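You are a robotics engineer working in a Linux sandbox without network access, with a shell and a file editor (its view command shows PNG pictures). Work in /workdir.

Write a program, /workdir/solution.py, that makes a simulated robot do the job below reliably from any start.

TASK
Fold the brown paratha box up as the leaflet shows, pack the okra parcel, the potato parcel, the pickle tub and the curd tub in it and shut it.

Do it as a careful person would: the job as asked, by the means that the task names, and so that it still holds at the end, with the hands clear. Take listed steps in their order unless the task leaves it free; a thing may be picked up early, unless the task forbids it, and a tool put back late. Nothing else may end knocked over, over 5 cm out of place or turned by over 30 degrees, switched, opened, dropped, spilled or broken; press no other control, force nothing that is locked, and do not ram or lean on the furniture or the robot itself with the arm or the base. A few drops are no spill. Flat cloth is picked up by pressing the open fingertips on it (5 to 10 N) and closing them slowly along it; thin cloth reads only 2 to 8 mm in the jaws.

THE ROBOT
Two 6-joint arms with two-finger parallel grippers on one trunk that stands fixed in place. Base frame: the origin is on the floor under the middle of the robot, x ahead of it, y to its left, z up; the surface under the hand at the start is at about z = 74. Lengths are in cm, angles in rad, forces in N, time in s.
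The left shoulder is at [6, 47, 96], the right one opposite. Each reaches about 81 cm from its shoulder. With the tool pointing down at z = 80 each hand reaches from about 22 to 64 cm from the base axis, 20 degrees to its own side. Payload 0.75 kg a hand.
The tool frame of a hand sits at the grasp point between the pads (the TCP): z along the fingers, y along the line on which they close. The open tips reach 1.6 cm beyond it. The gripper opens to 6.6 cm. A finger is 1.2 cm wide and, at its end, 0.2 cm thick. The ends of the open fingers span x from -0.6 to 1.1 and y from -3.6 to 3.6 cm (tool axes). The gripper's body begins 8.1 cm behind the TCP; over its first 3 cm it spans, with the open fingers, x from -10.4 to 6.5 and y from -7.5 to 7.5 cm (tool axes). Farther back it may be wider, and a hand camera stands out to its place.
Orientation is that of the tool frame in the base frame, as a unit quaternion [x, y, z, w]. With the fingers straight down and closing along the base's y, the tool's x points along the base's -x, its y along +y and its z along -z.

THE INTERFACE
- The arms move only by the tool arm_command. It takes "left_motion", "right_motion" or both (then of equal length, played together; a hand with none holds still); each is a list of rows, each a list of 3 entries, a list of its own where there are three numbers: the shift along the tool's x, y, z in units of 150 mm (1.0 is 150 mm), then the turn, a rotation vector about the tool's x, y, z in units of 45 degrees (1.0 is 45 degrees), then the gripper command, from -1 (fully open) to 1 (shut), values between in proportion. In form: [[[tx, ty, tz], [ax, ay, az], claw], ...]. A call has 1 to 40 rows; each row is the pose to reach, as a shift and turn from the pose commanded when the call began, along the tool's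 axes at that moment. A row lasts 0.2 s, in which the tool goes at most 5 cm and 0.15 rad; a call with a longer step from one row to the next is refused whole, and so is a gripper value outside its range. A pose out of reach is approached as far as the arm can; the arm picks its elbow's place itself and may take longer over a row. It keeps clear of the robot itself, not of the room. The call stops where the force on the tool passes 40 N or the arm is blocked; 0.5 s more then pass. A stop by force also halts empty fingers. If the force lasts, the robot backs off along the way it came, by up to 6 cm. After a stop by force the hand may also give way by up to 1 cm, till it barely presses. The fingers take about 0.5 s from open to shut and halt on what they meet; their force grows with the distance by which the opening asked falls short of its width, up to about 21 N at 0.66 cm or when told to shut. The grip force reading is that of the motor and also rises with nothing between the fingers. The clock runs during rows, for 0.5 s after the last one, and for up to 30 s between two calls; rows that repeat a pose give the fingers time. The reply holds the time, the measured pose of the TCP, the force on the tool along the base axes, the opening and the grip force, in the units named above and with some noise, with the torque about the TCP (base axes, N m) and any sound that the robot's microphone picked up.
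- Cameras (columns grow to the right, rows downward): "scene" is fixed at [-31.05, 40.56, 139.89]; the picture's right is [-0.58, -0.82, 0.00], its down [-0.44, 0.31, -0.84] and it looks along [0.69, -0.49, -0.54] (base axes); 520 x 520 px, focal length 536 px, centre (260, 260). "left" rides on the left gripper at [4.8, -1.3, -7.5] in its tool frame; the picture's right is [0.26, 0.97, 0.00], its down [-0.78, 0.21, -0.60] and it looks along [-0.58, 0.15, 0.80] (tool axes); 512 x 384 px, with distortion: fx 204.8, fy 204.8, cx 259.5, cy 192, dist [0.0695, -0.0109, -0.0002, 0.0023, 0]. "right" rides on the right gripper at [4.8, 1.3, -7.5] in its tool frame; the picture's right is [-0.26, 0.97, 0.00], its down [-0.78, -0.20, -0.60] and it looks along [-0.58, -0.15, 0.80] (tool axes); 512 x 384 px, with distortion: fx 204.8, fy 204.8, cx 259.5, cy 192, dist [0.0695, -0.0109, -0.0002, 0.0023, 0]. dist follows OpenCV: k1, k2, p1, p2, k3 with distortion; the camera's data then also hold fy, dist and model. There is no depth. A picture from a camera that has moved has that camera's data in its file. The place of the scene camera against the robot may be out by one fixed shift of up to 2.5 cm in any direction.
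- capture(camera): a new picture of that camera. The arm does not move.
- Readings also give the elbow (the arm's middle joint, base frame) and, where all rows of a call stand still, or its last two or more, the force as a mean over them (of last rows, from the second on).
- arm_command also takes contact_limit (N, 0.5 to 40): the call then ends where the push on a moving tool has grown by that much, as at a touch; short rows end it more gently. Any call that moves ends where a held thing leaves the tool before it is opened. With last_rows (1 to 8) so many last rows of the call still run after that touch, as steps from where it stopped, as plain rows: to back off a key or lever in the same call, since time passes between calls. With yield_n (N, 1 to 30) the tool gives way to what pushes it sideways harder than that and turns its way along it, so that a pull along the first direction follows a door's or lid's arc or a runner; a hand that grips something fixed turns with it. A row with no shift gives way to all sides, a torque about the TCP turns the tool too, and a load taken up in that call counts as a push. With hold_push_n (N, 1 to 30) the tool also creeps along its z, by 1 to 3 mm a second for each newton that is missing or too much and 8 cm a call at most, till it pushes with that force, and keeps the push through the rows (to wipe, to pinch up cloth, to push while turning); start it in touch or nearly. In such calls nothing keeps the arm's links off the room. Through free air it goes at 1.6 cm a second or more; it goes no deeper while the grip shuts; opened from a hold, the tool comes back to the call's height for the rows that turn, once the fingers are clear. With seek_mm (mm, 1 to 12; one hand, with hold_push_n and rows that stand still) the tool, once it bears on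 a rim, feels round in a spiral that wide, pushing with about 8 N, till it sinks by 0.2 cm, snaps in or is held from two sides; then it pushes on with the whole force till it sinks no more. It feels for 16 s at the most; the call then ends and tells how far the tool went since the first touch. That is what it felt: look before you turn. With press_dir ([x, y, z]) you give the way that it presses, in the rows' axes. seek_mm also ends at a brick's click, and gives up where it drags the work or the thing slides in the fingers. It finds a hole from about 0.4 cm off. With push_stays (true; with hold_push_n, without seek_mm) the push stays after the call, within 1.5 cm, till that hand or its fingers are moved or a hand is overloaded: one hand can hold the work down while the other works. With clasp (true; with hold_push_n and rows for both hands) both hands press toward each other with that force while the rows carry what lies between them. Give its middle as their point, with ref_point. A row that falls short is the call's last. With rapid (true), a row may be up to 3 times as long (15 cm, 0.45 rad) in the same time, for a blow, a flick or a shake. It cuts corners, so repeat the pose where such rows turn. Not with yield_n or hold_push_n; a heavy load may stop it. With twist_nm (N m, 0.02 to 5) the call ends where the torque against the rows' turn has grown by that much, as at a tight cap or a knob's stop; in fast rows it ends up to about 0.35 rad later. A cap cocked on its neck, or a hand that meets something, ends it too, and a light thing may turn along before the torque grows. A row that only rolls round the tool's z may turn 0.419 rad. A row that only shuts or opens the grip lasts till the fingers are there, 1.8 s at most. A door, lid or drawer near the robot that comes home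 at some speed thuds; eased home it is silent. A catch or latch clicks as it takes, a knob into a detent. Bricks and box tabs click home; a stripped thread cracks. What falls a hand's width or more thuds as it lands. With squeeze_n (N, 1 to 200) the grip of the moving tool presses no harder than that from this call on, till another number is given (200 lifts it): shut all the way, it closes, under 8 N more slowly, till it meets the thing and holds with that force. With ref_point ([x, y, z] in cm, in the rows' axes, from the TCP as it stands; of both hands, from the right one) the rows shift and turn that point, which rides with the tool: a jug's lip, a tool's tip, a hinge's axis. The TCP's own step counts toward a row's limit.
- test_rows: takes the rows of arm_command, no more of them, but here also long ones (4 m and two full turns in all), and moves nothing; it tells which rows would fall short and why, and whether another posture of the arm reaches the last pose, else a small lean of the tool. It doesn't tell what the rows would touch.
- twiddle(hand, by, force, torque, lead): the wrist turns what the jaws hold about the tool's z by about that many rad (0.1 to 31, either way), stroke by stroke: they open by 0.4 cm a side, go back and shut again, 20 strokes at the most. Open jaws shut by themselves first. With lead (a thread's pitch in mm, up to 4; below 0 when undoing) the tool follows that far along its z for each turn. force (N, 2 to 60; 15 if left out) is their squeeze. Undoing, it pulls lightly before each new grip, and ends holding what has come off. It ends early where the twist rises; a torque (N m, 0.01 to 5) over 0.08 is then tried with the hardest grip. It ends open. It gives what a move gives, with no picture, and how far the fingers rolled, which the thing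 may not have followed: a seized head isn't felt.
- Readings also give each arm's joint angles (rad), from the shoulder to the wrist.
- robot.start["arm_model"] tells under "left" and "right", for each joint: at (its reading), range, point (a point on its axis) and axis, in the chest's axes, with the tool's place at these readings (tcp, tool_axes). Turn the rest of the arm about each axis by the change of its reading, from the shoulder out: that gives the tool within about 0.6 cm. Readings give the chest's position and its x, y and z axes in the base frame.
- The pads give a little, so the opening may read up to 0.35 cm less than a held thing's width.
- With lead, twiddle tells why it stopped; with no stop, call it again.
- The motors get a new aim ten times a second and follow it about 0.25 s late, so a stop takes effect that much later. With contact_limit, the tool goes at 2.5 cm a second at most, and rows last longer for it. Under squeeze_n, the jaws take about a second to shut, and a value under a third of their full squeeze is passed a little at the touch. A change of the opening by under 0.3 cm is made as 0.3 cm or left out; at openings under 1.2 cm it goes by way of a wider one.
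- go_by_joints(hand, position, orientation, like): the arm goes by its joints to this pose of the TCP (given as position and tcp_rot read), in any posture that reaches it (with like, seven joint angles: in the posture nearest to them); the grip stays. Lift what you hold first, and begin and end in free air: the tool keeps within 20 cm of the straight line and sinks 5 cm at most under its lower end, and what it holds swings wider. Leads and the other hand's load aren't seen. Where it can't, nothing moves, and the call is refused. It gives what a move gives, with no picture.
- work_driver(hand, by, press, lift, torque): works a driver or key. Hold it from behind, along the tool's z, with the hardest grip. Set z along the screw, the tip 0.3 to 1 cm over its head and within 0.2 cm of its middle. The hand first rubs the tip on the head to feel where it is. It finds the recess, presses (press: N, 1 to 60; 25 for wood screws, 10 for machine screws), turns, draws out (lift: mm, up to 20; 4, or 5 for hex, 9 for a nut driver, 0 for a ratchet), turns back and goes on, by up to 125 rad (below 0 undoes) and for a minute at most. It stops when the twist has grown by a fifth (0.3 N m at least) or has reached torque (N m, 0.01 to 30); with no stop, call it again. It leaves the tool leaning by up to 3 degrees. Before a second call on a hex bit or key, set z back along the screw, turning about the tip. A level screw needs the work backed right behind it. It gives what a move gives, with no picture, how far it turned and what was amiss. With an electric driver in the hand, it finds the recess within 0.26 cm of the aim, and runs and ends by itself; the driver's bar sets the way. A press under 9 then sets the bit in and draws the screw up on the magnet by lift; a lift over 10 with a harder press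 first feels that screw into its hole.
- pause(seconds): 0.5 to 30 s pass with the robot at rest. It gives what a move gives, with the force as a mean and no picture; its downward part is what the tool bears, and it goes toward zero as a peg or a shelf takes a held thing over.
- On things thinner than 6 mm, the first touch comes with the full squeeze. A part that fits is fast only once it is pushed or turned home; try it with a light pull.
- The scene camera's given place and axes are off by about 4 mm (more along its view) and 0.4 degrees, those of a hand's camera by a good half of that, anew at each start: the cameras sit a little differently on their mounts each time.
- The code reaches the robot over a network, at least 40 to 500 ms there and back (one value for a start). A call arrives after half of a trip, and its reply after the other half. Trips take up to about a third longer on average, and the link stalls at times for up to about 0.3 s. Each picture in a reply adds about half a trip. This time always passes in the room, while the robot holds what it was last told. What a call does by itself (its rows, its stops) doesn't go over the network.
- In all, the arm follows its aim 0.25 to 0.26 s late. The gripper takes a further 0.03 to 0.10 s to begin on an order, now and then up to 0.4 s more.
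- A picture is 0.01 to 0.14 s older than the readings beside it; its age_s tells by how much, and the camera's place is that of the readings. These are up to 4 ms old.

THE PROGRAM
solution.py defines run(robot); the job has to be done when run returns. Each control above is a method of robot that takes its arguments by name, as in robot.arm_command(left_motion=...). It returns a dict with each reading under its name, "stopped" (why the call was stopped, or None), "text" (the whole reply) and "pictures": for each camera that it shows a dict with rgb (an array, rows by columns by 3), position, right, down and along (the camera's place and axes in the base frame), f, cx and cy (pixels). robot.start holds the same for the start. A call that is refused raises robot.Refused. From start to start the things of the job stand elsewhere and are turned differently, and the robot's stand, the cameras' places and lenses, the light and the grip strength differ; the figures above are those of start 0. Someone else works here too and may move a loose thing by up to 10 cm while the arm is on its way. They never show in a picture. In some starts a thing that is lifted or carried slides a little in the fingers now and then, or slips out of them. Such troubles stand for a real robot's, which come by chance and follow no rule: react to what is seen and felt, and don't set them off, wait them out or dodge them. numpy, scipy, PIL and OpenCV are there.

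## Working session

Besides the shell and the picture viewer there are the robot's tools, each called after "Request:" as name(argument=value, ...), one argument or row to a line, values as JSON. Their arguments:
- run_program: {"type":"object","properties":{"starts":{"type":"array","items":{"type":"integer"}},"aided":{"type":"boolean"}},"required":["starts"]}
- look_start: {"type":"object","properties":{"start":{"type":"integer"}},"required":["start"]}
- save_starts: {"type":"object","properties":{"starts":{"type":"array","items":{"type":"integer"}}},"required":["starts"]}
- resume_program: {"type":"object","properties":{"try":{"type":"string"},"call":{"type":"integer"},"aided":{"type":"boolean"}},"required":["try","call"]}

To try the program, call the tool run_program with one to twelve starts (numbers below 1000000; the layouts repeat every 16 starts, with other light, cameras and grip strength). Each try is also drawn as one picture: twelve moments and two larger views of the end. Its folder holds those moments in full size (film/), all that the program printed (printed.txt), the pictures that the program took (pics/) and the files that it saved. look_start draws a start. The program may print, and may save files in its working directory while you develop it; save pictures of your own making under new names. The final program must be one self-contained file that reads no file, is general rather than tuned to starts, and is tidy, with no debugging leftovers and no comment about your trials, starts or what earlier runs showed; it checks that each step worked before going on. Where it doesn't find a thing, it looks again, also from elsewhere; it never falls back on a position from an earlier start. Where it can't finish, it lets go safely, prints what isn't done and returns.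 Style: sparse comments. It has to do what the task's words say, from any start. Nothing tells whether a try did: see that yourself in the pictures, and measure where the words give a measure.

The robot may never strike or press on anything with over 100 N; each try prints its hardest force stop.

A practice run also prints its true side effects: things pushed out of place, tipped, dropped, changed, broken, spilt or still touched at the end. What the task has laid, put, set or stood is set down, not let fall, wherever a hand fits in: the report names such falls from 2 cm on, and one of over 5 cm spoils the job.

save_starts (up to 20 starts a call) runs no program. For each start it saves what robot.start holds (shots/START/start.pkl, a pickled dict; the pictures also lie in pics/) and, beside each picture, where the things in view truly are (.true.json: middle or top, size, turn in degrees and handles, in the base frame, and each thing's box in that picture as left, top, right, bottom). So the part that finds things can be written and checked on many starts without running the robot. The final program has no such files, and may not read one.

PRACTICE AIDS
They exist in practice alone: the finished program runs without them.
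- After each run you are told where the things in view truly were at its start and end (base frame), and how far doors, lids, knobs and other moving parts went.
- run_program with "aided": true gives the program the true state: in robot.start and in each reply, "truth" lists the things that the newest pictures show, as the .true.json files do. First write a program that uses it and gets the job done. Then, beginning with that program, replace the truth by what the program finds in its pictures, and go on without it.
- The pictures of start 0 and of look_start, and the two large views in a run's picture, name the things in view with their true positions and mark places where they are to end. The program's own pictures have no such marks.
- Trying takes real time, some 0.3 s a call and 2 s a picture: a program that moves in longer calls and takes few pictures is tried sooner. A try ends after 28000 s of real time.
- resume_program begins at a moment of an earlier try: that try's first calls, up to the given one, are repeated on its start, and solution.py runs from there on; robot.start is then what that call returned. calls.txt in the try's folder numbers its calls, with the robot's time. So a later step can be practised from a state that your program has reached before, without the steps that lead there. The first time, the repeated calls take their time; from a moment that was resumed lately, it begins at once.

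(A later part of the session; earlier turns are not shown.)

```bash
cd /workdir; wc -l dev/*.py; cat dev/kin.py
```

```text
   93 dev/base0.py
  103 dev/bundle.py
   16 dev/cal1.py
   21 dev/cal2.py
   21 dev/cal3.py
   26 dev/crease.py
   77 dev/dbg.py
   25 dev/e1.py
   57 dev/e10.py
   19 dev/e11.py
   12 dev/e12.py
   22 dev/e2.py
   20 dev/e3.py
   43 dev/e4.py
   47 dev/e5.py
   62 dev/e6.py
   43 dev/e7.py
   55 dev/e8.py
   19 dev/e9.py
   25 dev/fing.py
   77 dev/fold.py
   39 dev/geo.py
  138 dev/kin.py
   19 dev/mont.py
  124 dev/rig.py
   19 dev/t1.py
   45 dev/t2.py
   18 dev/t3.py
    9 dev/t4.py
   22 dev/top.py
   21 dev/top2.py
 1337 total
import math

import cv2
import numpy as np
from scipy.ndimage import gaussian_filter1d, map_coordinates
from scipy.optimize import least_squares
from scipy.spatial.transform import Rotation

HANDS = ("left", "right")
UP = np.array([0.0, 0.0, 1.0])
TABLE = 74.0
TIP = 1.6
FULL_GAP = 6.6


def vec(*v):
    return np.array(v, float)


def unit(v):
    v = np.asarray(v, float)
    return v / np.linalg.norm(v)


def rot(v):
    return cv2.Rodrigues(np.asarray(v, float).reshape(3, 1))[0]


def rotvec(R):
    return Rotation.from_matrix(R).as_rotvec()


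def rot_z(a):
    c, s = math.cos(a), math.sin(a)
    return np.array([[c, -s, 0], [s, c, 0], [0, 0, 1.0]])


def rot_y(a):
    c, s = math.cos(a), math.sin(a)
    return np.array([[c, 0, s], [0, 1.0, 0], [-s, 0, c]])


def wrap(a):
    return (a + math.pi) % (2 * math.pi) - math.pi


def axes(z, y):
    """Tool orientation with the fingers along z, closing as nearly as possible along y."""
    z = unit(z)
    y = unit(np.asarray(y, float) - z * np.dot(y, z))
    return np.column_stack([np.cross(y, z), y, z])


DOWN = axes(-UP, (0, 1, 0))


class Arm:
    """Kinematics of one arm; `error` holds joint offsets, base turn and shift, camera turn and shift."""

    USED = [0, 1, 3, 4, 5, 6]
    STIFFNESS = np.array([7000.0, 30000.0, 20000.0, 12000.0, 16000.0, 3000.0])

    def __init__(self, hand, start):
        model = start["arm_model"][hand]
        points = np.array(model["point"])
        self.sign = -1.0 if hand == "left" else 1.0
        self.shoulder = points[1] + np.round(start["chest position"], 1)
        self.upper = np.linalg.norm(points[3] - points[1])
        self.fore = np.linalg.norm(points[5] - points[3])
        self.hand = np.linalg.norm(np.array(model["tcp"]) - points[5])
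        elbow = points[3] - points[1]
        heading = self.sign * model["at"][0]
        reach = elbow[0] * math.cos(heading) + elbow[1] * math.sin(heading)
        self.crank = math.atan2(reach, elbow[2]) - model["at"][1]
        self.range = np.array(model["range"])[self.USED]
        self.error = np.zeros(18)

    def links(self, q):
        turn = rot_z(self.sign * q[0])
        elbow = self.shoulder + turn @ rot_y(q[1] + self.crank)[:, 2] * self.upper
        fore = turn @ rot_y(q[1] + q[2])
        wrist = elbow + fore[:, 2] * self.fore
        R = fore @ rot_z(self.sign * q[3]) @ rot_y(q[4]) @ rot_z(self.sign * q[5])
        return elbow, wrist, wrist + R[:, 2] * self.hand, R

    def forward(self, q):
        return self.links(q)[2:]

    def inverse(self, p, R, near=None):
        """Joint angles with the elbow up, and how far the pose lies beyond the reach."""
        d = p - R[:, 2] * self.hand - self.shoulder
        heading, flat, far = math.atan2(d[1], d[0]), math.hypot(d[0], d[1]), np.linalg.norm(d)
        beyond = far - (self.upper + self.fore)
        far = min(far, self.upper + self.fore - 1e-6)
        slope = math.atan2(flat, d[2])
        inner = [math.acos(np.clip((a * a + far * far - b * b) / (2 * a * far), -1, 1))
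                 for a, b in ((self.upper, self.fore), (self.fore, self.upper))]
        lift, fore = slope - inner[0] - self.crank, slope + inner[1]
        W = (rot_z(heading) @ rot_y(fore)).T @ R
        roll, bend = math.atan2(W[1, 2], W[0, 2]), math.acos(np.clip(W[2, 2], -1, 1))
        spin = math.atan2(W[2, 1], -W[2, 0])
        q = vec(self.sign * heading, lift, fore - lift, self.sign * roll, bend, self.sign * spin)
        if near is not None:
            flipped = np.r_[q[:3], q[3] + math.pi, -bend, q[5] + math.pi]
            options = [near + wrap(o - near) for o in (q, flipped)]
            q = min(options, key=lambda o: np.abs(o - near).sum())
        return q, beyond

    def give(self, q, force, at):
        """How far the soft joints must be driven past q to push with this force at a point of the tool."""
        p, R = self.forward(q)
        moved = [self.forward(q + d) for d in 1e-5 * np.eye(6)]
        return np.array([force @ (p1 - p + (R1 - R) @ at) for p1, R1 in moved]) / 1e-5 / self.STIFFNESS

    def true_pose(self, q, error=None):
        e = self.error if error is None else error
        p, R = self.forward(q + e[:6])
        base = rot(e[6:9])
        return self.shoulder + base @ (p - self.shoulder) + e[9:12], base @ R

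    def joints_for(self, p, R, near=None):
        e = self.error
        base = rot(e[6:9])
        q, beyond = self.inverse(self.shoulder + base.T @ (p - e[9:12] - self.shoulder), base.T @ R,
                                 None if near is None else near + e[:6])
        return q - e[:6], beyond

    def corrected(self, q, p, R, error=None):
        """The true place of a frame on the gripper that reads as (p, R) at joint angles q."""
        p0, R0 = self.forward(q)
        p1, R1 = self.true_pose(q, error)
        return p1 + R1 @ R0.T @ (p - p0), R1 @ R0.T @ R

    def camera(self, q, p, R, error=None):
        e = self.error if error is None else error
        p, R = self.corrected(q, p, R, e)
        return p + R @ e[15:18], R @ rot(e[12:15])
```

```bash
cd /workdir/dev; cat rig.py crease.py fold.py dbg.py e12.py
```

```text
class Trouble(Exception):
    """A step of the job did not work."""


class Rig:
    """Moves the hands along paths given as true poses in the base frame."""

    FRICTION = np.array([0.004, 0.010, 0.009, 0.006, 0.009, 0.007])
    LEVER = np.array([45.0, 45.0, 35.0, 15.0, 25.0, 8.0])

    def __init__(self, robot):
        self.robot = robot
        self.reading = robot.start
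        self.arms = {h: Arm(h, robot.start) for h in HANDS}
        self.aim = {h: self.read_pose(h) for h in HANDS}
        self.opening = {h: self.gap(h) for h in HANDS}
        self.lead = {h: np.zeros(6) for h in HANDS}
        self.load = {h: np.zeros(6) for h in HANDS}
        self.sag = {h: np.zeros(6) for h in HANDS}

    def joints(self, hand):
        return np.array(self.reading[hand + "_joint angles"])[Arm.USED]

    def read_pose(self, hand):
        return np.array(self.reading[hand + "_position"]), self.arms[hand].forward(self.joints(hand))[1]

    def pose(self, hand):
        return self.arms[hand].corrected(self.joints(hand), *self.read_pose(hand))

    def gap(self, hand):
        return self.reading[hand + "_finger_gap"]

    def force(self, hand):
        return np.array(self.reading[hand + "_ft_force"])

    def aim_joints(self, hand):
        commanded = self.arms[hand].inverse(*self.aim[hand], self.joints(hand))[0]
        return commanded - self.lead[hand] - self.load[hand] - self.sag[hand]

    def goal(self, hand):
        return self.arms[hand].true_pose(self.aim_joints(hand))

    def look(self, camera):
        picture = dict(self.robot.capture(camera=camera)["pictures"][camera])
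        picture["camera"] = camera
        if camera in HANDS:
            picture["joints"], picture["gap"] = self.joints(camera), self.gap(camera)
        return picture

    def rows(self, hand, ways, step, turn, push=None, at=(0.4, 0, 1.55)):
        """Joint angles, openings and loads, row by row, through (position, orientation[, opening]) waypoints."""
        arm, q, gap = self.arms[hand], self.aim_joints(hand), self.opening[hand]
        p, R = self.goal(hand)
        load = self.load[hand]
        out = []
        for way in ways:
            p1, R1 = np.asarray(way[0], float), way[1]
            gap1 = way[2] if len(way) > 2 else gap
            w = rotvec(R.T @ R1)
            n = max(1, math.ceil(max(np.linalg.norm(p1 - p) / step, np.linalg.norm(w) / turn) - 1e-6))
            for k in range(1, n + 1):
                q = arm.joints_for(p + (p1 - p) * k / n, R @ rot(w * k / n), q)[0]
                wanted = np.zeros(6) if push is None else arm.give(q, push, np.asarray(at, float))
                load = load + (wanted - load) / (n - k + 1 if way is ways[0] else 1)
                out.append((q, gap + (gap1 - gap) * k / n, load))
            p, R, gap = p1, R1, gap1
        return out

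    def play(self, rows, shift=None, **options):
        n = max(len(r) for r in rows.values())
        for first in range(0, n, 40):
            motions, ends = {}, {}
            for hand, mine in rows.items():
                p0, R0 = self.aim[hand]
                last = self.aim_joints(hand) + self.load[hand]
                if shift:
                    self.sag[hand], self.lead[hand] = self.sag[hand] + shift[0], shift[1]
                motions[hand + "_motion"] = []
                for k in range(first, min(n, first + 40)):
                    q, gap, self.load[hand] = mine[min(k, len(mine) - 1)]
                    q = q + self.load[hand]
                    self.lead[hand] = np.clip(self.lead[hand] + 2 * (q - last), -self.FRICTION, self.FRICTION)
                    last = q
                    p, R = ends[hand] = self.arms[hand].forward(q + self.lead[hand] + self.sag[hand])
                    claw = 1.0 if gap <= 0 else float(np.clip((3.3 - gap) / 3.39, -1, 1))
                    motions[hand + "_motion"].append([(R0.T @ (p - p0) / 15).tolist(),
                                                      (rotvec(R0.T @ R) * 4 / math.pi).tolist(), claw])
                    self.opening[hand] = gap
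            self.reading = self.robot.arm_command(**motions, **options)
            self.aim.update(ends)
            self.note(rows)
            short = [h for h in rows if self.reading["stopped"] or h + " hand out of reach" in self.reading["text"]]
            for hand in short:
                self.aim[hand] = self.read_pose(hand)
                self.lead[hand], self.load[hand], self.sag[hand] = np.zeros((3, 6))
            if short:
                return False
        return True

    def note(self, rows):
        pass

    def move(self, hand, *ways, step=3.5, turn=0.09, push=None, at=(0.4, 0, 1.55), **options):
        return self.play({hand: self.rows(hand, ways, step, turn, push, at)}, **options)

    def grip(self, hand, gap, **options):
        return self.play({hand: [(self.aim_joints(hand), gap, self.load[hand])] * 3}, **options)

    def go(self, hand, *ways, within=0.15, **options):
        """A move through free air that works off what friction and sag leave between the hand and its target."""
        if not self.move(hand, *ways, **options):
            return False
        target = self.aim_joints(hand)
        for _ in range(3):
            lack = target - self.joints(hand)
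            p, R = self.pose(hand)
            if np.linalg.norm(p - ways[-1][0]) + 8 * np.linalg.norm(rotvec(R.T @ ways[-1][1])) < 2 * within:
                break
            lack = np.clip(lack, -0.03, 0.03) * (np.abs(lack) > 0.4 * within / self.LEVER)
            turned = lack * self.lead[hand] < 0
            lead = np.where(turned, 0.5 * np.sign(lack) * self.FRICTION, self.lead[hand])
            self.play({hand: [(target, self.opening[hand], self.load[hand])]}, shift=(lack, lead))
        return True


class Crease:
    """Hand poses at a crease through `point`; `out` points along the flat flap. One fingertip is inside, one outside."""

    def __init__(self, rig, hand, point, out, side):
        self.rig, self.hand, self.point, self.out, self.side = rig, hand, point, out, side

    def turn(self, lean):
        return rot(np.cross(self.out, UP) * math.radians(lean)) @ axes(-UP, -self.side * self.out)

    def offset(self, finger, gap):
        return vec(0.4, -finger * self.side * gap / 2, 1.55)

    def pose(self, finger, along, height, lean, gap, ask=None):
        """The inner (-1) or outer (1) fingertip, or their middle (0), at this place."""
        R = self.turn(lean)
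        return self.point + along * self.out + height * UP - R @ self.offset(finger, gap), R, gap if ask is None else ask

    def tip(self, finger):
        p, R = self.rig.pose(self.hand)
        d = p + R @ self.offset(finger, self.rig.gap(self.hand)) - self.point
        return d @ self.out, d[2]

    def lean(self):
        return math.degrees(math.asin(self.rig.pose(self.hand)[1][:, 2] @ self.out))


class Folder:
    """Folds flaps with one hand: one fingertip holds the card down, the other finger takes the flap's edge."""

    LEAN = 48

    def __init__(self, rig, hand):
        self.rig, self.hand = rig, hand
        self.push = np.zeros(3)

    def bear(self, k, ways, want, gain=0.5, **options):
        """Follows waypoints while the inner fingertip presses; the push is trimmed towards the wanted force."""
        rig = self.rig
        done = rig.move(self.hand, *ways, step=1.0, turn=0.06, push=want + self.push,
                        at=k.offset(-1, rig.gap(self.hand)), **options)
        if done:
            self.push = self.push + gain * (want + rig.force(self.hand))
        k.note()
        return done

    def stroke(self, k, width, rest, peak):
        rig, hand = self.rig, self.hand

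        def edge(angle):
            a = math.radians(angle)
            return vec(width * math.cos(a) + 0.1 * math.sin(a), width * math.sin(a) - 0.1 * math.cos(a) + 0.1)

        out, depth = edge(rest)
        gap = min(6.4, out + 3.4)
        low = depth < 1.5
        lean, height = (-6, -0.1) if low else (0, 0.8)
        rig.go(hand, k.pose(1, out + 1.1, depth + 2.5, lean, gap), k.pose(1, out + 1.1, height + 0.7, lean, gap), squeeze_n=200)
        rig.move(hand, k.pose(1, out + 1.1, height, lean, gap), k.pose(1, out - 0.6, height, lean, gap), step=0.45,
                 push=-3 * UP if low else None)
        k.note()
        k.point = k.point + (k.tip(1)[0] - out - 0.05) * k.out
        lean = -2.2 if depth < 0.9 else 0
        inside = rig.gap(hand) - out
        self.push = np.zeros(3)
        for force in (8, 18, 22):
            self.bear(k, [k.pose(-1, -inside, 0.17, lean, rig.gap(hand), gap)] * 2, -force * UP)
        inside, depth = -k.tip(-1)[0], depth - 0.17 - rig.gap(hand) * math.sin(math.radians(lean))
        slack = 1.0 if rest < 30 else 0.35
        ways = []
        for angle in np.arange(rest + 3, min(peak if rest > 2 else 22, 90 + self.LEAN) + 1, 3.0):
            reach = edge(angle) + (inside, -0.17)
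            span, slope = np.linalg.norm(reach), math.degrees(math.atan2(reach[1], reach[0]))
            lean = slope - math.degrees(math.asin(min(1, depth / span)))
            if lean > self.LEAN and angle - self.LEAN < 50:
                break
            lean = min(max(lean, 0), self.LEAN)
            gap = span * math.cos(math.radians(slope - lean))
            ways.append(k.pose(-1, -inside, 0.17, lean, gap, gap - slack))
            reached = angle
        log("stroke", rest, "inside %.1f" % inside, "to", reached)
        rig.grip(hand, ways[0][2], squeeze_n=11)
        for i in range(0, len(ways), 4):
            if not self.bear(k, ways[i:i + 4], -24 * UP - 4 * k.out, squeeze_n=13 if rest < 15 else 16 if rest < 30 else 200):
                reached = 0
                break
        if reached < 130:
            along, lean = k.tip(-1)[0], k.lean()
            rig.move(hand, k.pose(-1, along, 0.17, lean, FULL_GAP), k.pose(-1, along, 0.3, 0, FULL_GAP),
                     push=-6 * UP, at=k.offset(-1, FULL_GAP), squeeze_n=200)
            return rig.move(hand, k.pose(-1, along + 0.3, 2, 0, FULL_GAP), k.pose(-1, along + 0.3, 8, 0, FULL_GAP))

        def over(angle, radius, lean, gap):
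            a = math.radians(angle)
            return k.pose(1, radius * math.cos(a) + 0.1 * math.sin(a), 0.1 + radius * math.sin(a) - 0.1 * math.cos(a), lean, gap)

        for angle, radius, lean, gap in ((140, 3.2, 32, 3.2), (145, 3.8, 20, 4.5), (155, 4.0, 10, 4.5), (peak, 4.0, 3, 4.5)):
            a = math.radians(angle)
            rig.move(hand, over(angle, radius, lean, gap), step=0.6, turn=0.06, push=0.42 * angle / radius * (-math.sin(a) * k.out + math.cos(a) * UP), at=k.offset(1, gap))
            k.note()
        rig.move(hand, over(140, 4.4, 3, 6), over(115, 4.8, 3, 6), over(105, 7, 3, 6), step=1.0)
        k.note()

import pickle, os
np.set_printoptions(precision=2, suppress=True, linewidth=200)
_log = open("log.txt", "w", buffering=1)
def log(*a):
    print(*a, file=_log)
_STD = ("stops so far", "time", "left_", "right_", "left j", "right j", "chest")
class DRig(Rig):
    calls = 0
    def __init__(self, robot):
        self.truth = {}
        self.trace = []
        outer = self
        class Spy:
            start = robot.start
            Refused = robot.Refused
            def __getattr__(s, name):
                def call(**kw):
                    r = getattr(robot, name)(**kw)
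                    outer.calls += 1
                    for t in r.get("truth") or []:
                        outer.truth[t["name"].replace("brown paratha box ", "")] = dict(t, call=outer.calls)
                    return r
                return call
        for t in robot.start.get("truth") or []:
            self.truth[t["name"].replace("brown paratha box ", "")] = dict(t, call=0)
        super().__init__(Spy())
    def note(self, rows):
        extra = [l for l in self.reading["text"].split("\n") if not l.startswith(_STD)]
        for h in rows:
            p, R = self.pose(h); g, G = self.goal(h)
            log(self.calls, "t%.1f" % self.reading["time"], h[0], len(rows[h]), "at", p, "err", p - g, np.degrees(rotvec(R @ G.T)).round(1), "F", self.force(h), "gap", self.gap(h), self.reading[h + "_finger_force"], *extra, self.brief())
            self.trace.append(dict(call=self.calls, hand=h, cmd=self.aim_joints(h) + self.lead[h] + self.load[h] + self.sag[h], sags=dict(self.sag), loads=dict(self.load), lead=self.lead[h].copy(), q=self.joints(h), force=self.force(h), torque=np.array(self.reading[h + "_torque"]), aim=dict(self.aim), leads=dict(self.lead), opening=dict(self.opening)))
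        pickle.dump(self.trace, open("trace.pkl", "wb"))
    def look(self, camera, tag=None):
        pic = super().look(camera)
        pickle.dump(dict(pic=pic, truth=self.truth, error={h: a.error for h, a in self.arms.items()}, reading={k: v for k, v in self.reading.items() if k != "pictures"}), open("p%03d%s.pkl" % (self.calls, "_" + tag if tag else ""), "wb"))
        return pic
    def state(self, camera="scene", tag=None):
        self.look(camera, tag)
        b = self.truth["brown paratha box"]
        log(self.calls, "STATE", tag or "", b["centre"], b["yaw"], b["tilt"], {k: t["now"] for k, t in self.truth.items() if "now" in t and abs(t["now"]) > 0.4 and t["call"] == self.calls})
    def brief(self):
        b = self.truth.get("brown paratha box")
        if not b: return ""
        short = lambda k: "".join(w[0] for w in k.split())
        return "| %s %s %s " % (b["centre"], b["yaw"], b["tilt"]) + " ".join("%s=%.0f" % (short(k), t["now"]) for k, t in sorted(self.truth.items()) if "now" in t and abs(t["now"]) > 0.9 and t["call"] == self.calls)
    def box(self):
        b = self.truth["brown paratha box"]
        return vec(*b["centre"][:2], TABLE), rot_z(math.radians(b["yaw"] + 180))
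ERR1 = np.array([-0.03369, 0.01484, -0.00323, 0.11615, 0.01104, -0.08275, 0.0067, -0.0124, -0.00135, 0.23045, -0.63069, -0.01793, -0.00051, 0.0024, 0.00157, -0.02795, -0.09702, 0.36958])
def resumed(robot, run, start=1):
    """A DRig that carries on where that run's trace stood at this time."""
    s0 = pickle.load(open("/workdir/shots/%d/start.pkl" % (start % 16), "rb"))
    log("resume keys", [k for k in robot.start if k not in s0], [k for k in s0 if k not in robot.start])
    class Shim:
        start = dict(s0, **robot.start)
        Refused = robot.Refused
        def __getattr__(s, n): return getattr(robot, n)
    r = DRig(Shim())
    trace = pickle.load(open("/workdir/runs/%s/trace.pkl" % run, "rb"))
    e = min(trace, key=lambda e: np.abs(e["q"] - r.joints(e["hand"])).sum() - 1e-5 * e["call"])
    r.aim, r.lead, r.load, r.opening, r.calls = e["aim"], e["leads"], e["loads"], e["opening"], e["call"]
    r.sag = e["sags"]
    r.trace = [t for t in trace if t["call"] <= e["call"]]
    log("resumed at", e["call"])
    return r
def _crease_note(k):
    r = k.rig; c, B = r.box()
    off = (k.point - (c + B @ k.local)) @ k.out
    log("T", r.calls, vec(*k.tip(-1)) + (off, 0), vec(*k.tip(1)) + (off, 0), "lean %.1f" % k.lean(), "gap", r.gap(k.hand), r.reading[k.hand + "_finger_force"], "flap", r.truth.get(k.name, {}).get("now"), r.force(k.hand), "off %.2f" % off, r.truth["brown paratha box"]["yaw"])
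Crease.note = _crease_note
def crease(r, name, local, out, side, h="right", look=True):
    if look: r.state(look if isinstance(look, str) else "scene")
    c, B = r.box()
    k = Crease(r, h, c + B @ vec(*local), B @ vec(*out), side); k.name, k.local = name, vec(*local)
    return k
def run(robot):
    r = DRig(robot); h = "right"
    r.arms[h].error = ERR1
    r.move("left", ((25, 30, 105), DOWN))
    F = Folder(r, h)
    a = ("left side", (9.6, 2, 0), (1, 0, 0), 1)
    for i in range(5):
        k = crease(r, *a)
        rest = r.truth["left side"]["now"]
        if rest > 80 or (i and rest < 2): break
        F.stroke(k, 5.19, rest, 166)
    r.state("scene")
```

View /workdir/v/leaf13.png

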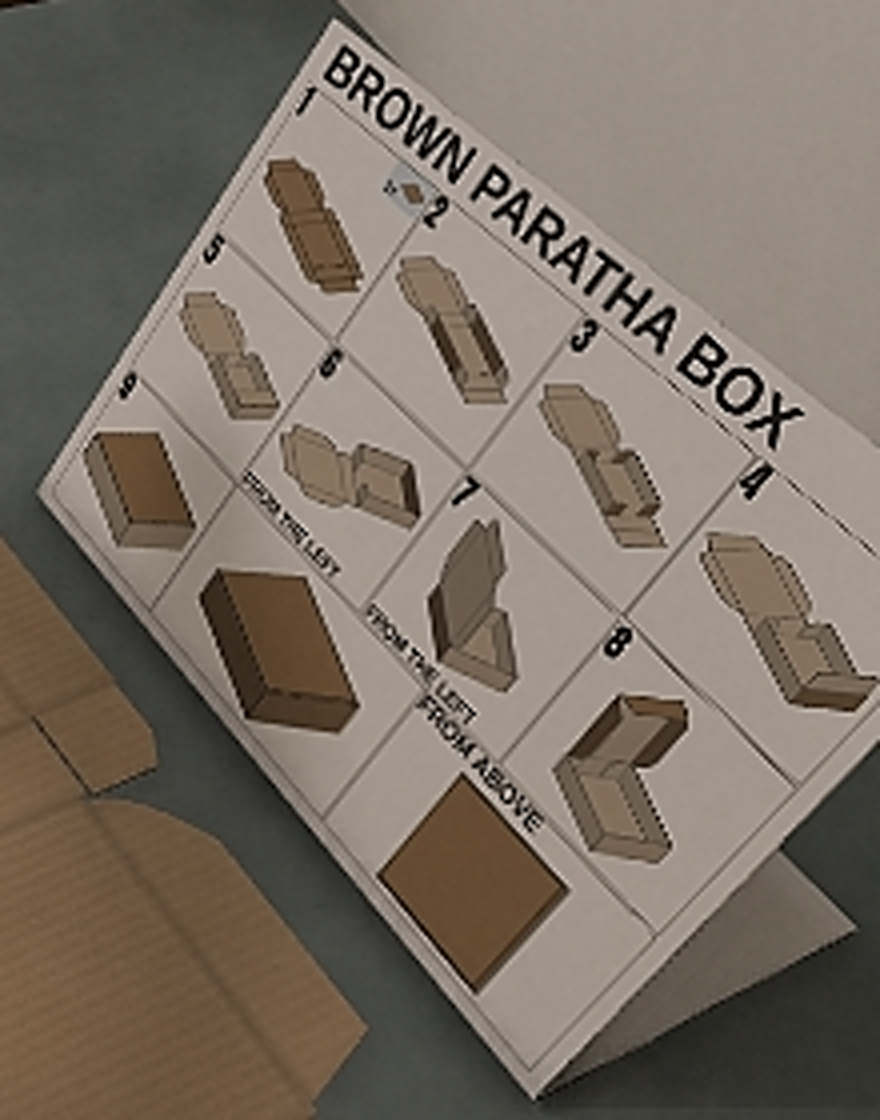

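View /workdir/start0/pics/000_scene.png

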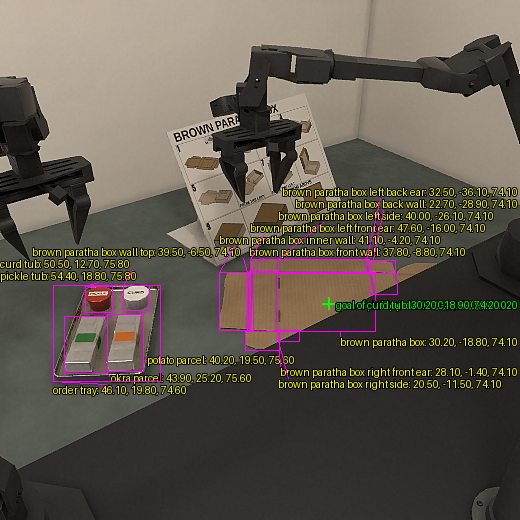

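```bash
cd /workdir; ls runs; cat dev/geo.py dev/bundle.py; cat shots/1/pics/*scene*.true.json | head -c 5000
```

```text
002_start4
003_start1
004_start1
005_start1
006_start1
007_start1
008_start1
009_start1
010_start1
011_start1
012_start1
013_start1
014_start1
015_start1
016_start1
017_start1
018_start1
019_start1
019_start4
020_start1
021_start1
022_start1
023_start1
024_start1
025_start1
026_start1
027_start1
import numpy as np, cv2, pickle, json, glob, math
from scipy.spatial.transform import Rotation as Rot
from scipy.optimize import least_squares
np.set_printoptions(precision=2, suppress=True, linewidth=160)
def rv(v): return Rot.from_rotvec(v).as_matrix()
def logr(R): return Rot.from_matrix(R).as_rotvec()
def camRp(pic):
    R=np.array([pic['right'],pic['down'],pic['along']],float).T
    u,_,vt=np.linalg.svd(R)
    return u@vt, np.array(pic['position'],float)
def proj(pic,P,R=None,p=None):
    if R is None: R,p=camRp(pic)
    Q=(np.asarray(P,float)-p)@R
    x=Q[...,0]/Q[...,2]; y=Q[...,1]/Q[...,2]
    if 'dist' in pic:
        k1,k2,p1,p2,k3=pic['dist']; r2=x*x+y*y; r2=np.minimum(r2,4); g=1+k1*r2+k2*r2**2+k3*r2**3
        x,y=x*g+2*p1*x*y+p2*(r2+2*x*x), y*g+p1*(r2+2*y*y)+2*p2*x*y
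    uv=np.stack([pic['f']*x+pic['cx'],pic.get('fy',pic['f'])*y+pic['cy']],-1)
    uv[Q[...,2]<0.1]=-1e4
    return uv
def truth(i):
    T={}
    for f in glob.glob(f'/workdir/shots/{i}/pics/*.true.json'):
        for t in json.load(open(f))['things']: T[t['name']]=t
    return T
def boxpose(T):
    b=T['brown paratha box']; return np.array(b['centre']), rv([0,0,math.radians(b['yaw']+180)])
def rect(pic,c,B,R=None,p=None,s=16,xr=(-18,18),yr=(-44,24)):
    # image: columns = -Y.. (front on the left), rows = X far on top
    Y,X=np.meshgrid(np.arange(yr[1],yr[0],-1/s),np.arange(xr[1],xr[0],-1/s))
    P=c+np.stack([X,Y,0*X+0.1],-1)@B.T
    uv=proj(pic,P,R,p).astype(np.float32)
    return cv2.remap(pic['rgb'],uv[...,0],uv[...,1],cv2.INTER_CUBIC)[:,:,::-1].copy()
def grid(im,s=16,xr=(-18,18),yr=(-44,24)):
    for y in range(-40,24,5):
        u=int(round((yr[1]-y)*s)); im[::6,u]=(255,255,0); cv2.putText(im,str(y),(u+2,12),0,0.4,(255,255,0),1)
    for x in range(-15,16,5):
        v=int(round((xr[1]-x)*s)); im[v,::6]=(255,255,0); cv2.putText(im,str(x),(2,v-2),0,0.4,(255,255,0),1)
    return im
from geo import *
from scipy.ndimage import map_coordinates, gaussian_filter, gaussian_filter1d
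P0=dict(sx=14.8,ey=15.6,ecx=13.7,ecy=13.8,ex=9.75,eh=9.7,iy=20.6,ix=9.1,ty=20.85,t0=3.6,t1=7.1,ly=-15.3,lx=9.3,fx=13.7,fy0=-20.6,fy1=-32.2,fy2=-34.1,lf=-34.4,gx0=9.0,gx1=7.7,gy=-38.9,sy=9.6,s0=3.55,s1=7.15,wy=15.38,bey=-15.6,a1x=10.6,a1y=-16.0,a2x=12.1,a2y=-17.7,slit=9.65,bslit=9.65)
def edges(p):
    g=type('G',(),p)
    E=[]
    for s in (1,-1):
        def add(k,*pts):
            pts=[(s*x,y) for x,y in pts]
            for a,b in zip(pts,pts[1:]): E.append((k,a,b) if s>0 else (k,b,a))
        # counter-clockwise: card on the left
        add('cut',(0,g.gy),(g.gx1,g.gy),(g.gx0,g.lf))
        add('cut',(g.lx,g.fy2),(g.fx,g.fy1),(g.fx,g.fy0))
        add('cut',(g.a2x,g.a2y),(g.a1x,g.a1y))
        add('cut',(11.5,g.bey),(g.ecx,g.bey),(g.sx,-g.ecy),(g.sx,0),(g.sx,g.ecy),(g.ecx,g.ey),(g.ex,g.ey))
        add('cut',(g.ix,15.9),(g.ix,g.iy),(g.t1+.2,g.iy))
        add('cut',(g.t1-.2,g.ty),(g.t0+.2,g.ty))
        add('cut',(g.t0-.2,g.iy),(0,g.iy))
        add('crease',(9.6,-9),(9.6,0),(9.6,9))
        add('crease',(0,-9.95),(9,-9.95))
        add('crease',(0,9.95),(3,9.95))
        add('crease',(0,g.wy),(9,g.wy))
        add('crease',(0,g.ly),(9,g.ly))
        add('crease',(0,g.lf),(8.5,g.lf))
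        add('crease',(g.lx,-17),(g.lx,-33))
        add('crease',(10.3,g.eh),(14.5,g.eh))
        add('crease',(10.3,-g.eh),(14.5,-g.eh))
        add('slit',(g.s0+.3,g.sy),(g.s1-.3,g.sy))
        add('slit',(g.slit,10.3),(g.slit,15))
        add('slit',(g.bslit,-10.3),(g.bslit,-15))
    return E
N=[max(2,int(np.hypot(a[0]-b[0],a[1]-b[1])/0.5)) for k,a,b in edges(P0)]
def samples(p):
    P=[];T=[];K=[]
    for (k,a,b),n in zip(edges(p),N):
        a=np.array(a);b=np.array(b)
        t=(np.arange(n)+.5)/n*0.9+0.05
        P.append(a+t[:,None]*(b-a)); T+=[(b-a)/np.linalg.norm(b-a)]*n; K+=[k]*n
    P=np.vstack(P);T=np.array(T)
    return np.c_[P,0*P[:,0]+0.1],np.c_[T,0*T[:,0]],np.array(K)
def measure(pic,R,p,par,w):
    P,T,K=samples(par)
    uv=proj(pic,P,R,p); out=np.cross(T,[0,0,1])
    t=proj(pic,P+0.05*T,R,p)-uv; t/=np.linalg.norm(t,axis=1)[:,None]+1e-9
    n=np.c_[t[:,1],-t[:,0]]; n*=np.sign(np.sum(n*(proj(pic,P+0.05*out,R,p)-uv),1))[:,None]
    im=pic['rgb'].astype(float); h,wd=im.shape[:2]
    s=np.arange(-w-4,w+4.01,.25)
    prof=0
    for o in (-1,0,1):
        q=uv[:,None]+s[None,:,None]*n[:,None]+o*t[:,None]
        prof=prof+np.stack([map_coordinates(im[...,c],[q[...,1],q[...,0]],order=1,mode='nearest') for c in range(3)],-1)/3
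    red=prof[...,0]-prof[...,2]; lum=prof.mean(-1)
    card=(red>0.3*prof[...,0])&(prof[...,0]>60)
    sc=-gaussian_filter1d(prof[...,0],3,axis=1,order=1)*4
    sc2=gaussian_filter1d(lum,6,axis=1,order=2)*16*10
    S=np.where((K=='cut')[:,None],sc*(np.roll(card,12,1)&~np.roll(card,-12,1)&(np.roll(lum,-12,1)>42)),sc2*(np.roll(card,15,1)&np.roll(card,-15,1)))
    S[:,:16]=0;S[:,-16:]=0
    j=S.argmax(1); ok=(S.max(1)>5)&(uv[:,0]>5)&(uv[:,0]<wd-5)&(uv[:,1]>5)&(uv[:,1]<h-5)
    return uv+s[j][:,None]*n,n,ok
def fit(pic,R,p,par,ws=(25,25,18,12,8,5,3,2)):
    P,T,K=samples(par)
    for w in ws:
        q,n,ok=measure(pic,R,p,par,w)
        if w>10: ok&=K=='cut'
        def res(x): return np.r_[np.sum((proj(pic,P[ok],rv(x[:3])@R,p+x[3:])-q[ok])*n[ok],1),x[:3]*3*w,x[3:]*.05*w]
        r=least_squares(res,np.zeros(6),loss='cauchy',f_scale=max(.5,w/4))
        R=rv(r.x[:3])@R;p=p+r.x[3:]
    return R,p,np.median(np.abs(r.fun)),ok.sum()
if __name__=='__main__':
    c,B=boxpose(truth(1)); V=[]
    for a in ['a0','a3','a4','a5','a6','a7','a8']:
        d=pickle.load(open(f'../runs/003_start1/{a}.pkl','rb')); pic=d['pic']
        R0,p0=camRp(pic); R,p,m,n=fit(pic,B.T@R0,B.T@(p0-c),P0)
        Rw,pw=B@R,B@p+c; E=Rw@R0.T
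        tcp=p0+R0@np.array([0,-.5,8.98])
        print(a,'rot',np.degrees(logr(E)),'cam',pw-p0,'tcp',pw+E@(tcp-p0)-tcp,'%.2f'%m,n)
        V.append([pic,R,p])
    for i in (2,3,4,6,8,13,15):
        pic=pickle.load(open(f'../shots/{i}/start.pkl','rb'))['pictures']['scene']; c,B=boxpose(truth(i))
        R0,p0=camRp(pic); R,p,m,n=fit(pic,B.T@R0,B.T@(p0-c),P0)
        print(i,'rot',np.degrees(logr(B@R@R0.T)),'cam',B@p+c-p0,'%.2f'%m,n)
        if m<.6: V.append([pic,R,p])
    par=dict(P0); keys=list(par)
    for it in range(3):
        M=[measure(pic,R,p,par,2.5) for pic,R,p in V]
        def res(x):
            P,T,K=samples({k:par[k]+x[i] for i,k in enumerate(keys)}); o=[x[:len(keys)]*2]
            for j,((pic,R,p),(q,n,ok)) in enumerate(zip(V,M)):
                y=x[len(keys)+6*j:][:6]
                o.append(np.sum((proj(pic,P[ok],rv(y[:3])@R,p+y[3:])-q[ok])*n[ok],1))
            return np.concatenate(o)
        r=least_squares(res,np.zeros(len(keys)+6*len(V)),loss='cauchy',f_scale=.5,max_nfev=15)
        par={k:par[k]+r.x[i] for i,k in enumerate(keys)}
        for j,v in enumerate(V):
            y=r.x[len(keys)+6*j:][:6]; v[1]=rv(y[:3])@v[1]; v[2]=v[2]+y[3:]
        print(np.median(np.abs(r.fun)),{k:round(float(v),2) for k,v in par.items()})
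    ims=[]
    for j in (4,3):
        pic,R,p=V[j]; yr=(-42,-8) if j==3 else (-10,24)
        im=rect(pic,np.zeros(3),np.eye(3),R,p,s=22,xr=(-16,16),yr=yr)
        for q in samples(par)[0]: cv2.circle(im,(int((yr[1]-q[1])*22+.5),int((16-q[0])*22+.5)),0,(255,0,0),1)
        ims.append(im)
    cv2.imwrite('../v/m.png',np.hstack(ims))
{"time_s": 0.0, "things": [{"name": "brown paratha box", "centre": [32.5, -30.1, 74.1], "size": [19.2, 19.9, 0.2], "yaw": -174.0, "tilt": 0, "foot_top_z": [74.0, 74.2], "box": [254, 252, 400, 344]}, {"name": "okra parcel", "centre": [46.1, 9.1, 75.6], "size": [4.4, 12.5, 2.4], "yaw": 133.0, "tilt": 0, "foot_top_z": [74.4, 76.8], "box": [64, 318, 141, 354]}, {"name": "brown paratha box inside", "top": [32.5, -30.2, 74.2], "size": [16.6, 16.6], "yaw": -174.0}, {"name": "potato parcel", "centre": [41.4, 14.1, 75.6], "size": [4.4, 12.5, 2.4], "yaw": 135.0, "tilt": 0, "foot_top_z": [74.4, 76.8], "box": [44, 347, 127, 385]}, {"name": "pickle tub", "centre": [37.4, 0.5, 75.8], "size": [5.0, 5.0, 2.8], "yaw": 134.0, "tilt": 0, "foot_top_z": [74.4, 77.2], "box": [155, 328, 185, 359]}, {"name": "curd tub", "centre": [32.4, 5.7, 75.8], "size": [5.0, 5.0, 2.8], "yaw": 134.0, "tilt": 0, "foot_top_z": [74.4, 77.2], "box": [140, 360, 172, 393]}, {"name": "brown paratha box left side", "centre": [44.7, -28.9, 74.1], "moves": "turns", "axis": [0.1, -0.99, 0.0], "pivot": [42.1, -29.1, 74.1], "now": 0.0, "shut_open": [90.0, 0.0], "box": [239, 241, 325, 293]}, {"name": "brown paratha box front wall", "centre": [31.2, -17.6, 74.1], "moves": "turns", "axis": [0.99, 0.1, 0.0], "pivot": [31.5, -20.2, 74.1], "now": -0.0, "shut_open": [90.0, 0.0], "box": [233, 294, 319, 358]}, {"name": "brown paratha box left front ear", "centre": [43.3, -16.3, 74.1], "handles": [[42.0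, -14.1, 74.1]], "moves": "turns", "axis": [0.99, 0.1, 0.0], "pivot": [43.7, -19.2, 74.1], "now": -0.0, "shut_open": [90.0, 0.0], "box": [218, 280, 254, 307]}, {"name": "brown paratha box wall top", "centre": [30.9, -14.8, 74.1], "moves": "turns", "axis": [0.99, 0.1, 0.0], "pivot": [31.0, -15.0, 74.1], "now": -0.0, "shut_open": [90.0, 0.0], "box": [233, 307, 295, 359]}, {"name": "brown paratha box inner wall", "centre": [30.6, -12.0, 74.1], "handles": [[30.5, -10.3, 74.1]], "moves": "turns", "axis": [0.99, 0.1, 0.0], "pivot": [30.9, -14.6, 74.1], "now": -0.0, "shut_open": [90.0, 0.0], "box": [211, 308, 293, 373]}, {"name": "brown paratha box back wall", "centre": [33.8, -42.6, 74.1], "moves": "turns", "axis": [-0.99, -0.1, 0.0], "pivot": [33.6, -40.0, 74.1], "now": -0.0, "shut_open": [90.0, 0.0], "box": [326, 242, 416, 298]}, {"name": "brown paratha box right side", "centre": [20.4, -31.4, 74.1], "moves": "turns", "axis": [-0.1, 0.99, 0.0], "pivot": [23.0, -31.1, 74.1], "now": 0.0, "shut_open": [90.0, 0.0]}, {"name": "brown paratha box left back ear", "centre": [45.9, -41.3, 74.1], "handles": [[45.1, -43.5, 74.1]], "moves": "turns", "axis": [-0.99, -0.1, 0.0], "pivot": [45.7, -38.5, 74.1], "now": 0.0, "shut_open": [90.0, 0.0], "box": [309, 233, 342, 251]}, {"name": "order tray", "centre": [40.3, 8.3, 74.6], "size": [15.0, 25.0, 1.3], "yaw": 134.0, "tilt": 0, "foot_top_z": [74.0, 75.3], "box": [34, 316, 204, 407]}, {"name": "leaflet", "centre": [65.2, -33.4, 87.3], "size": [42.0, 19.3, 26.5], "yaw": -88.0, "tilt": 0, "foot_top_z": [74.0, 100.5], "box": [143, 75, 340, 268]}]}
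```

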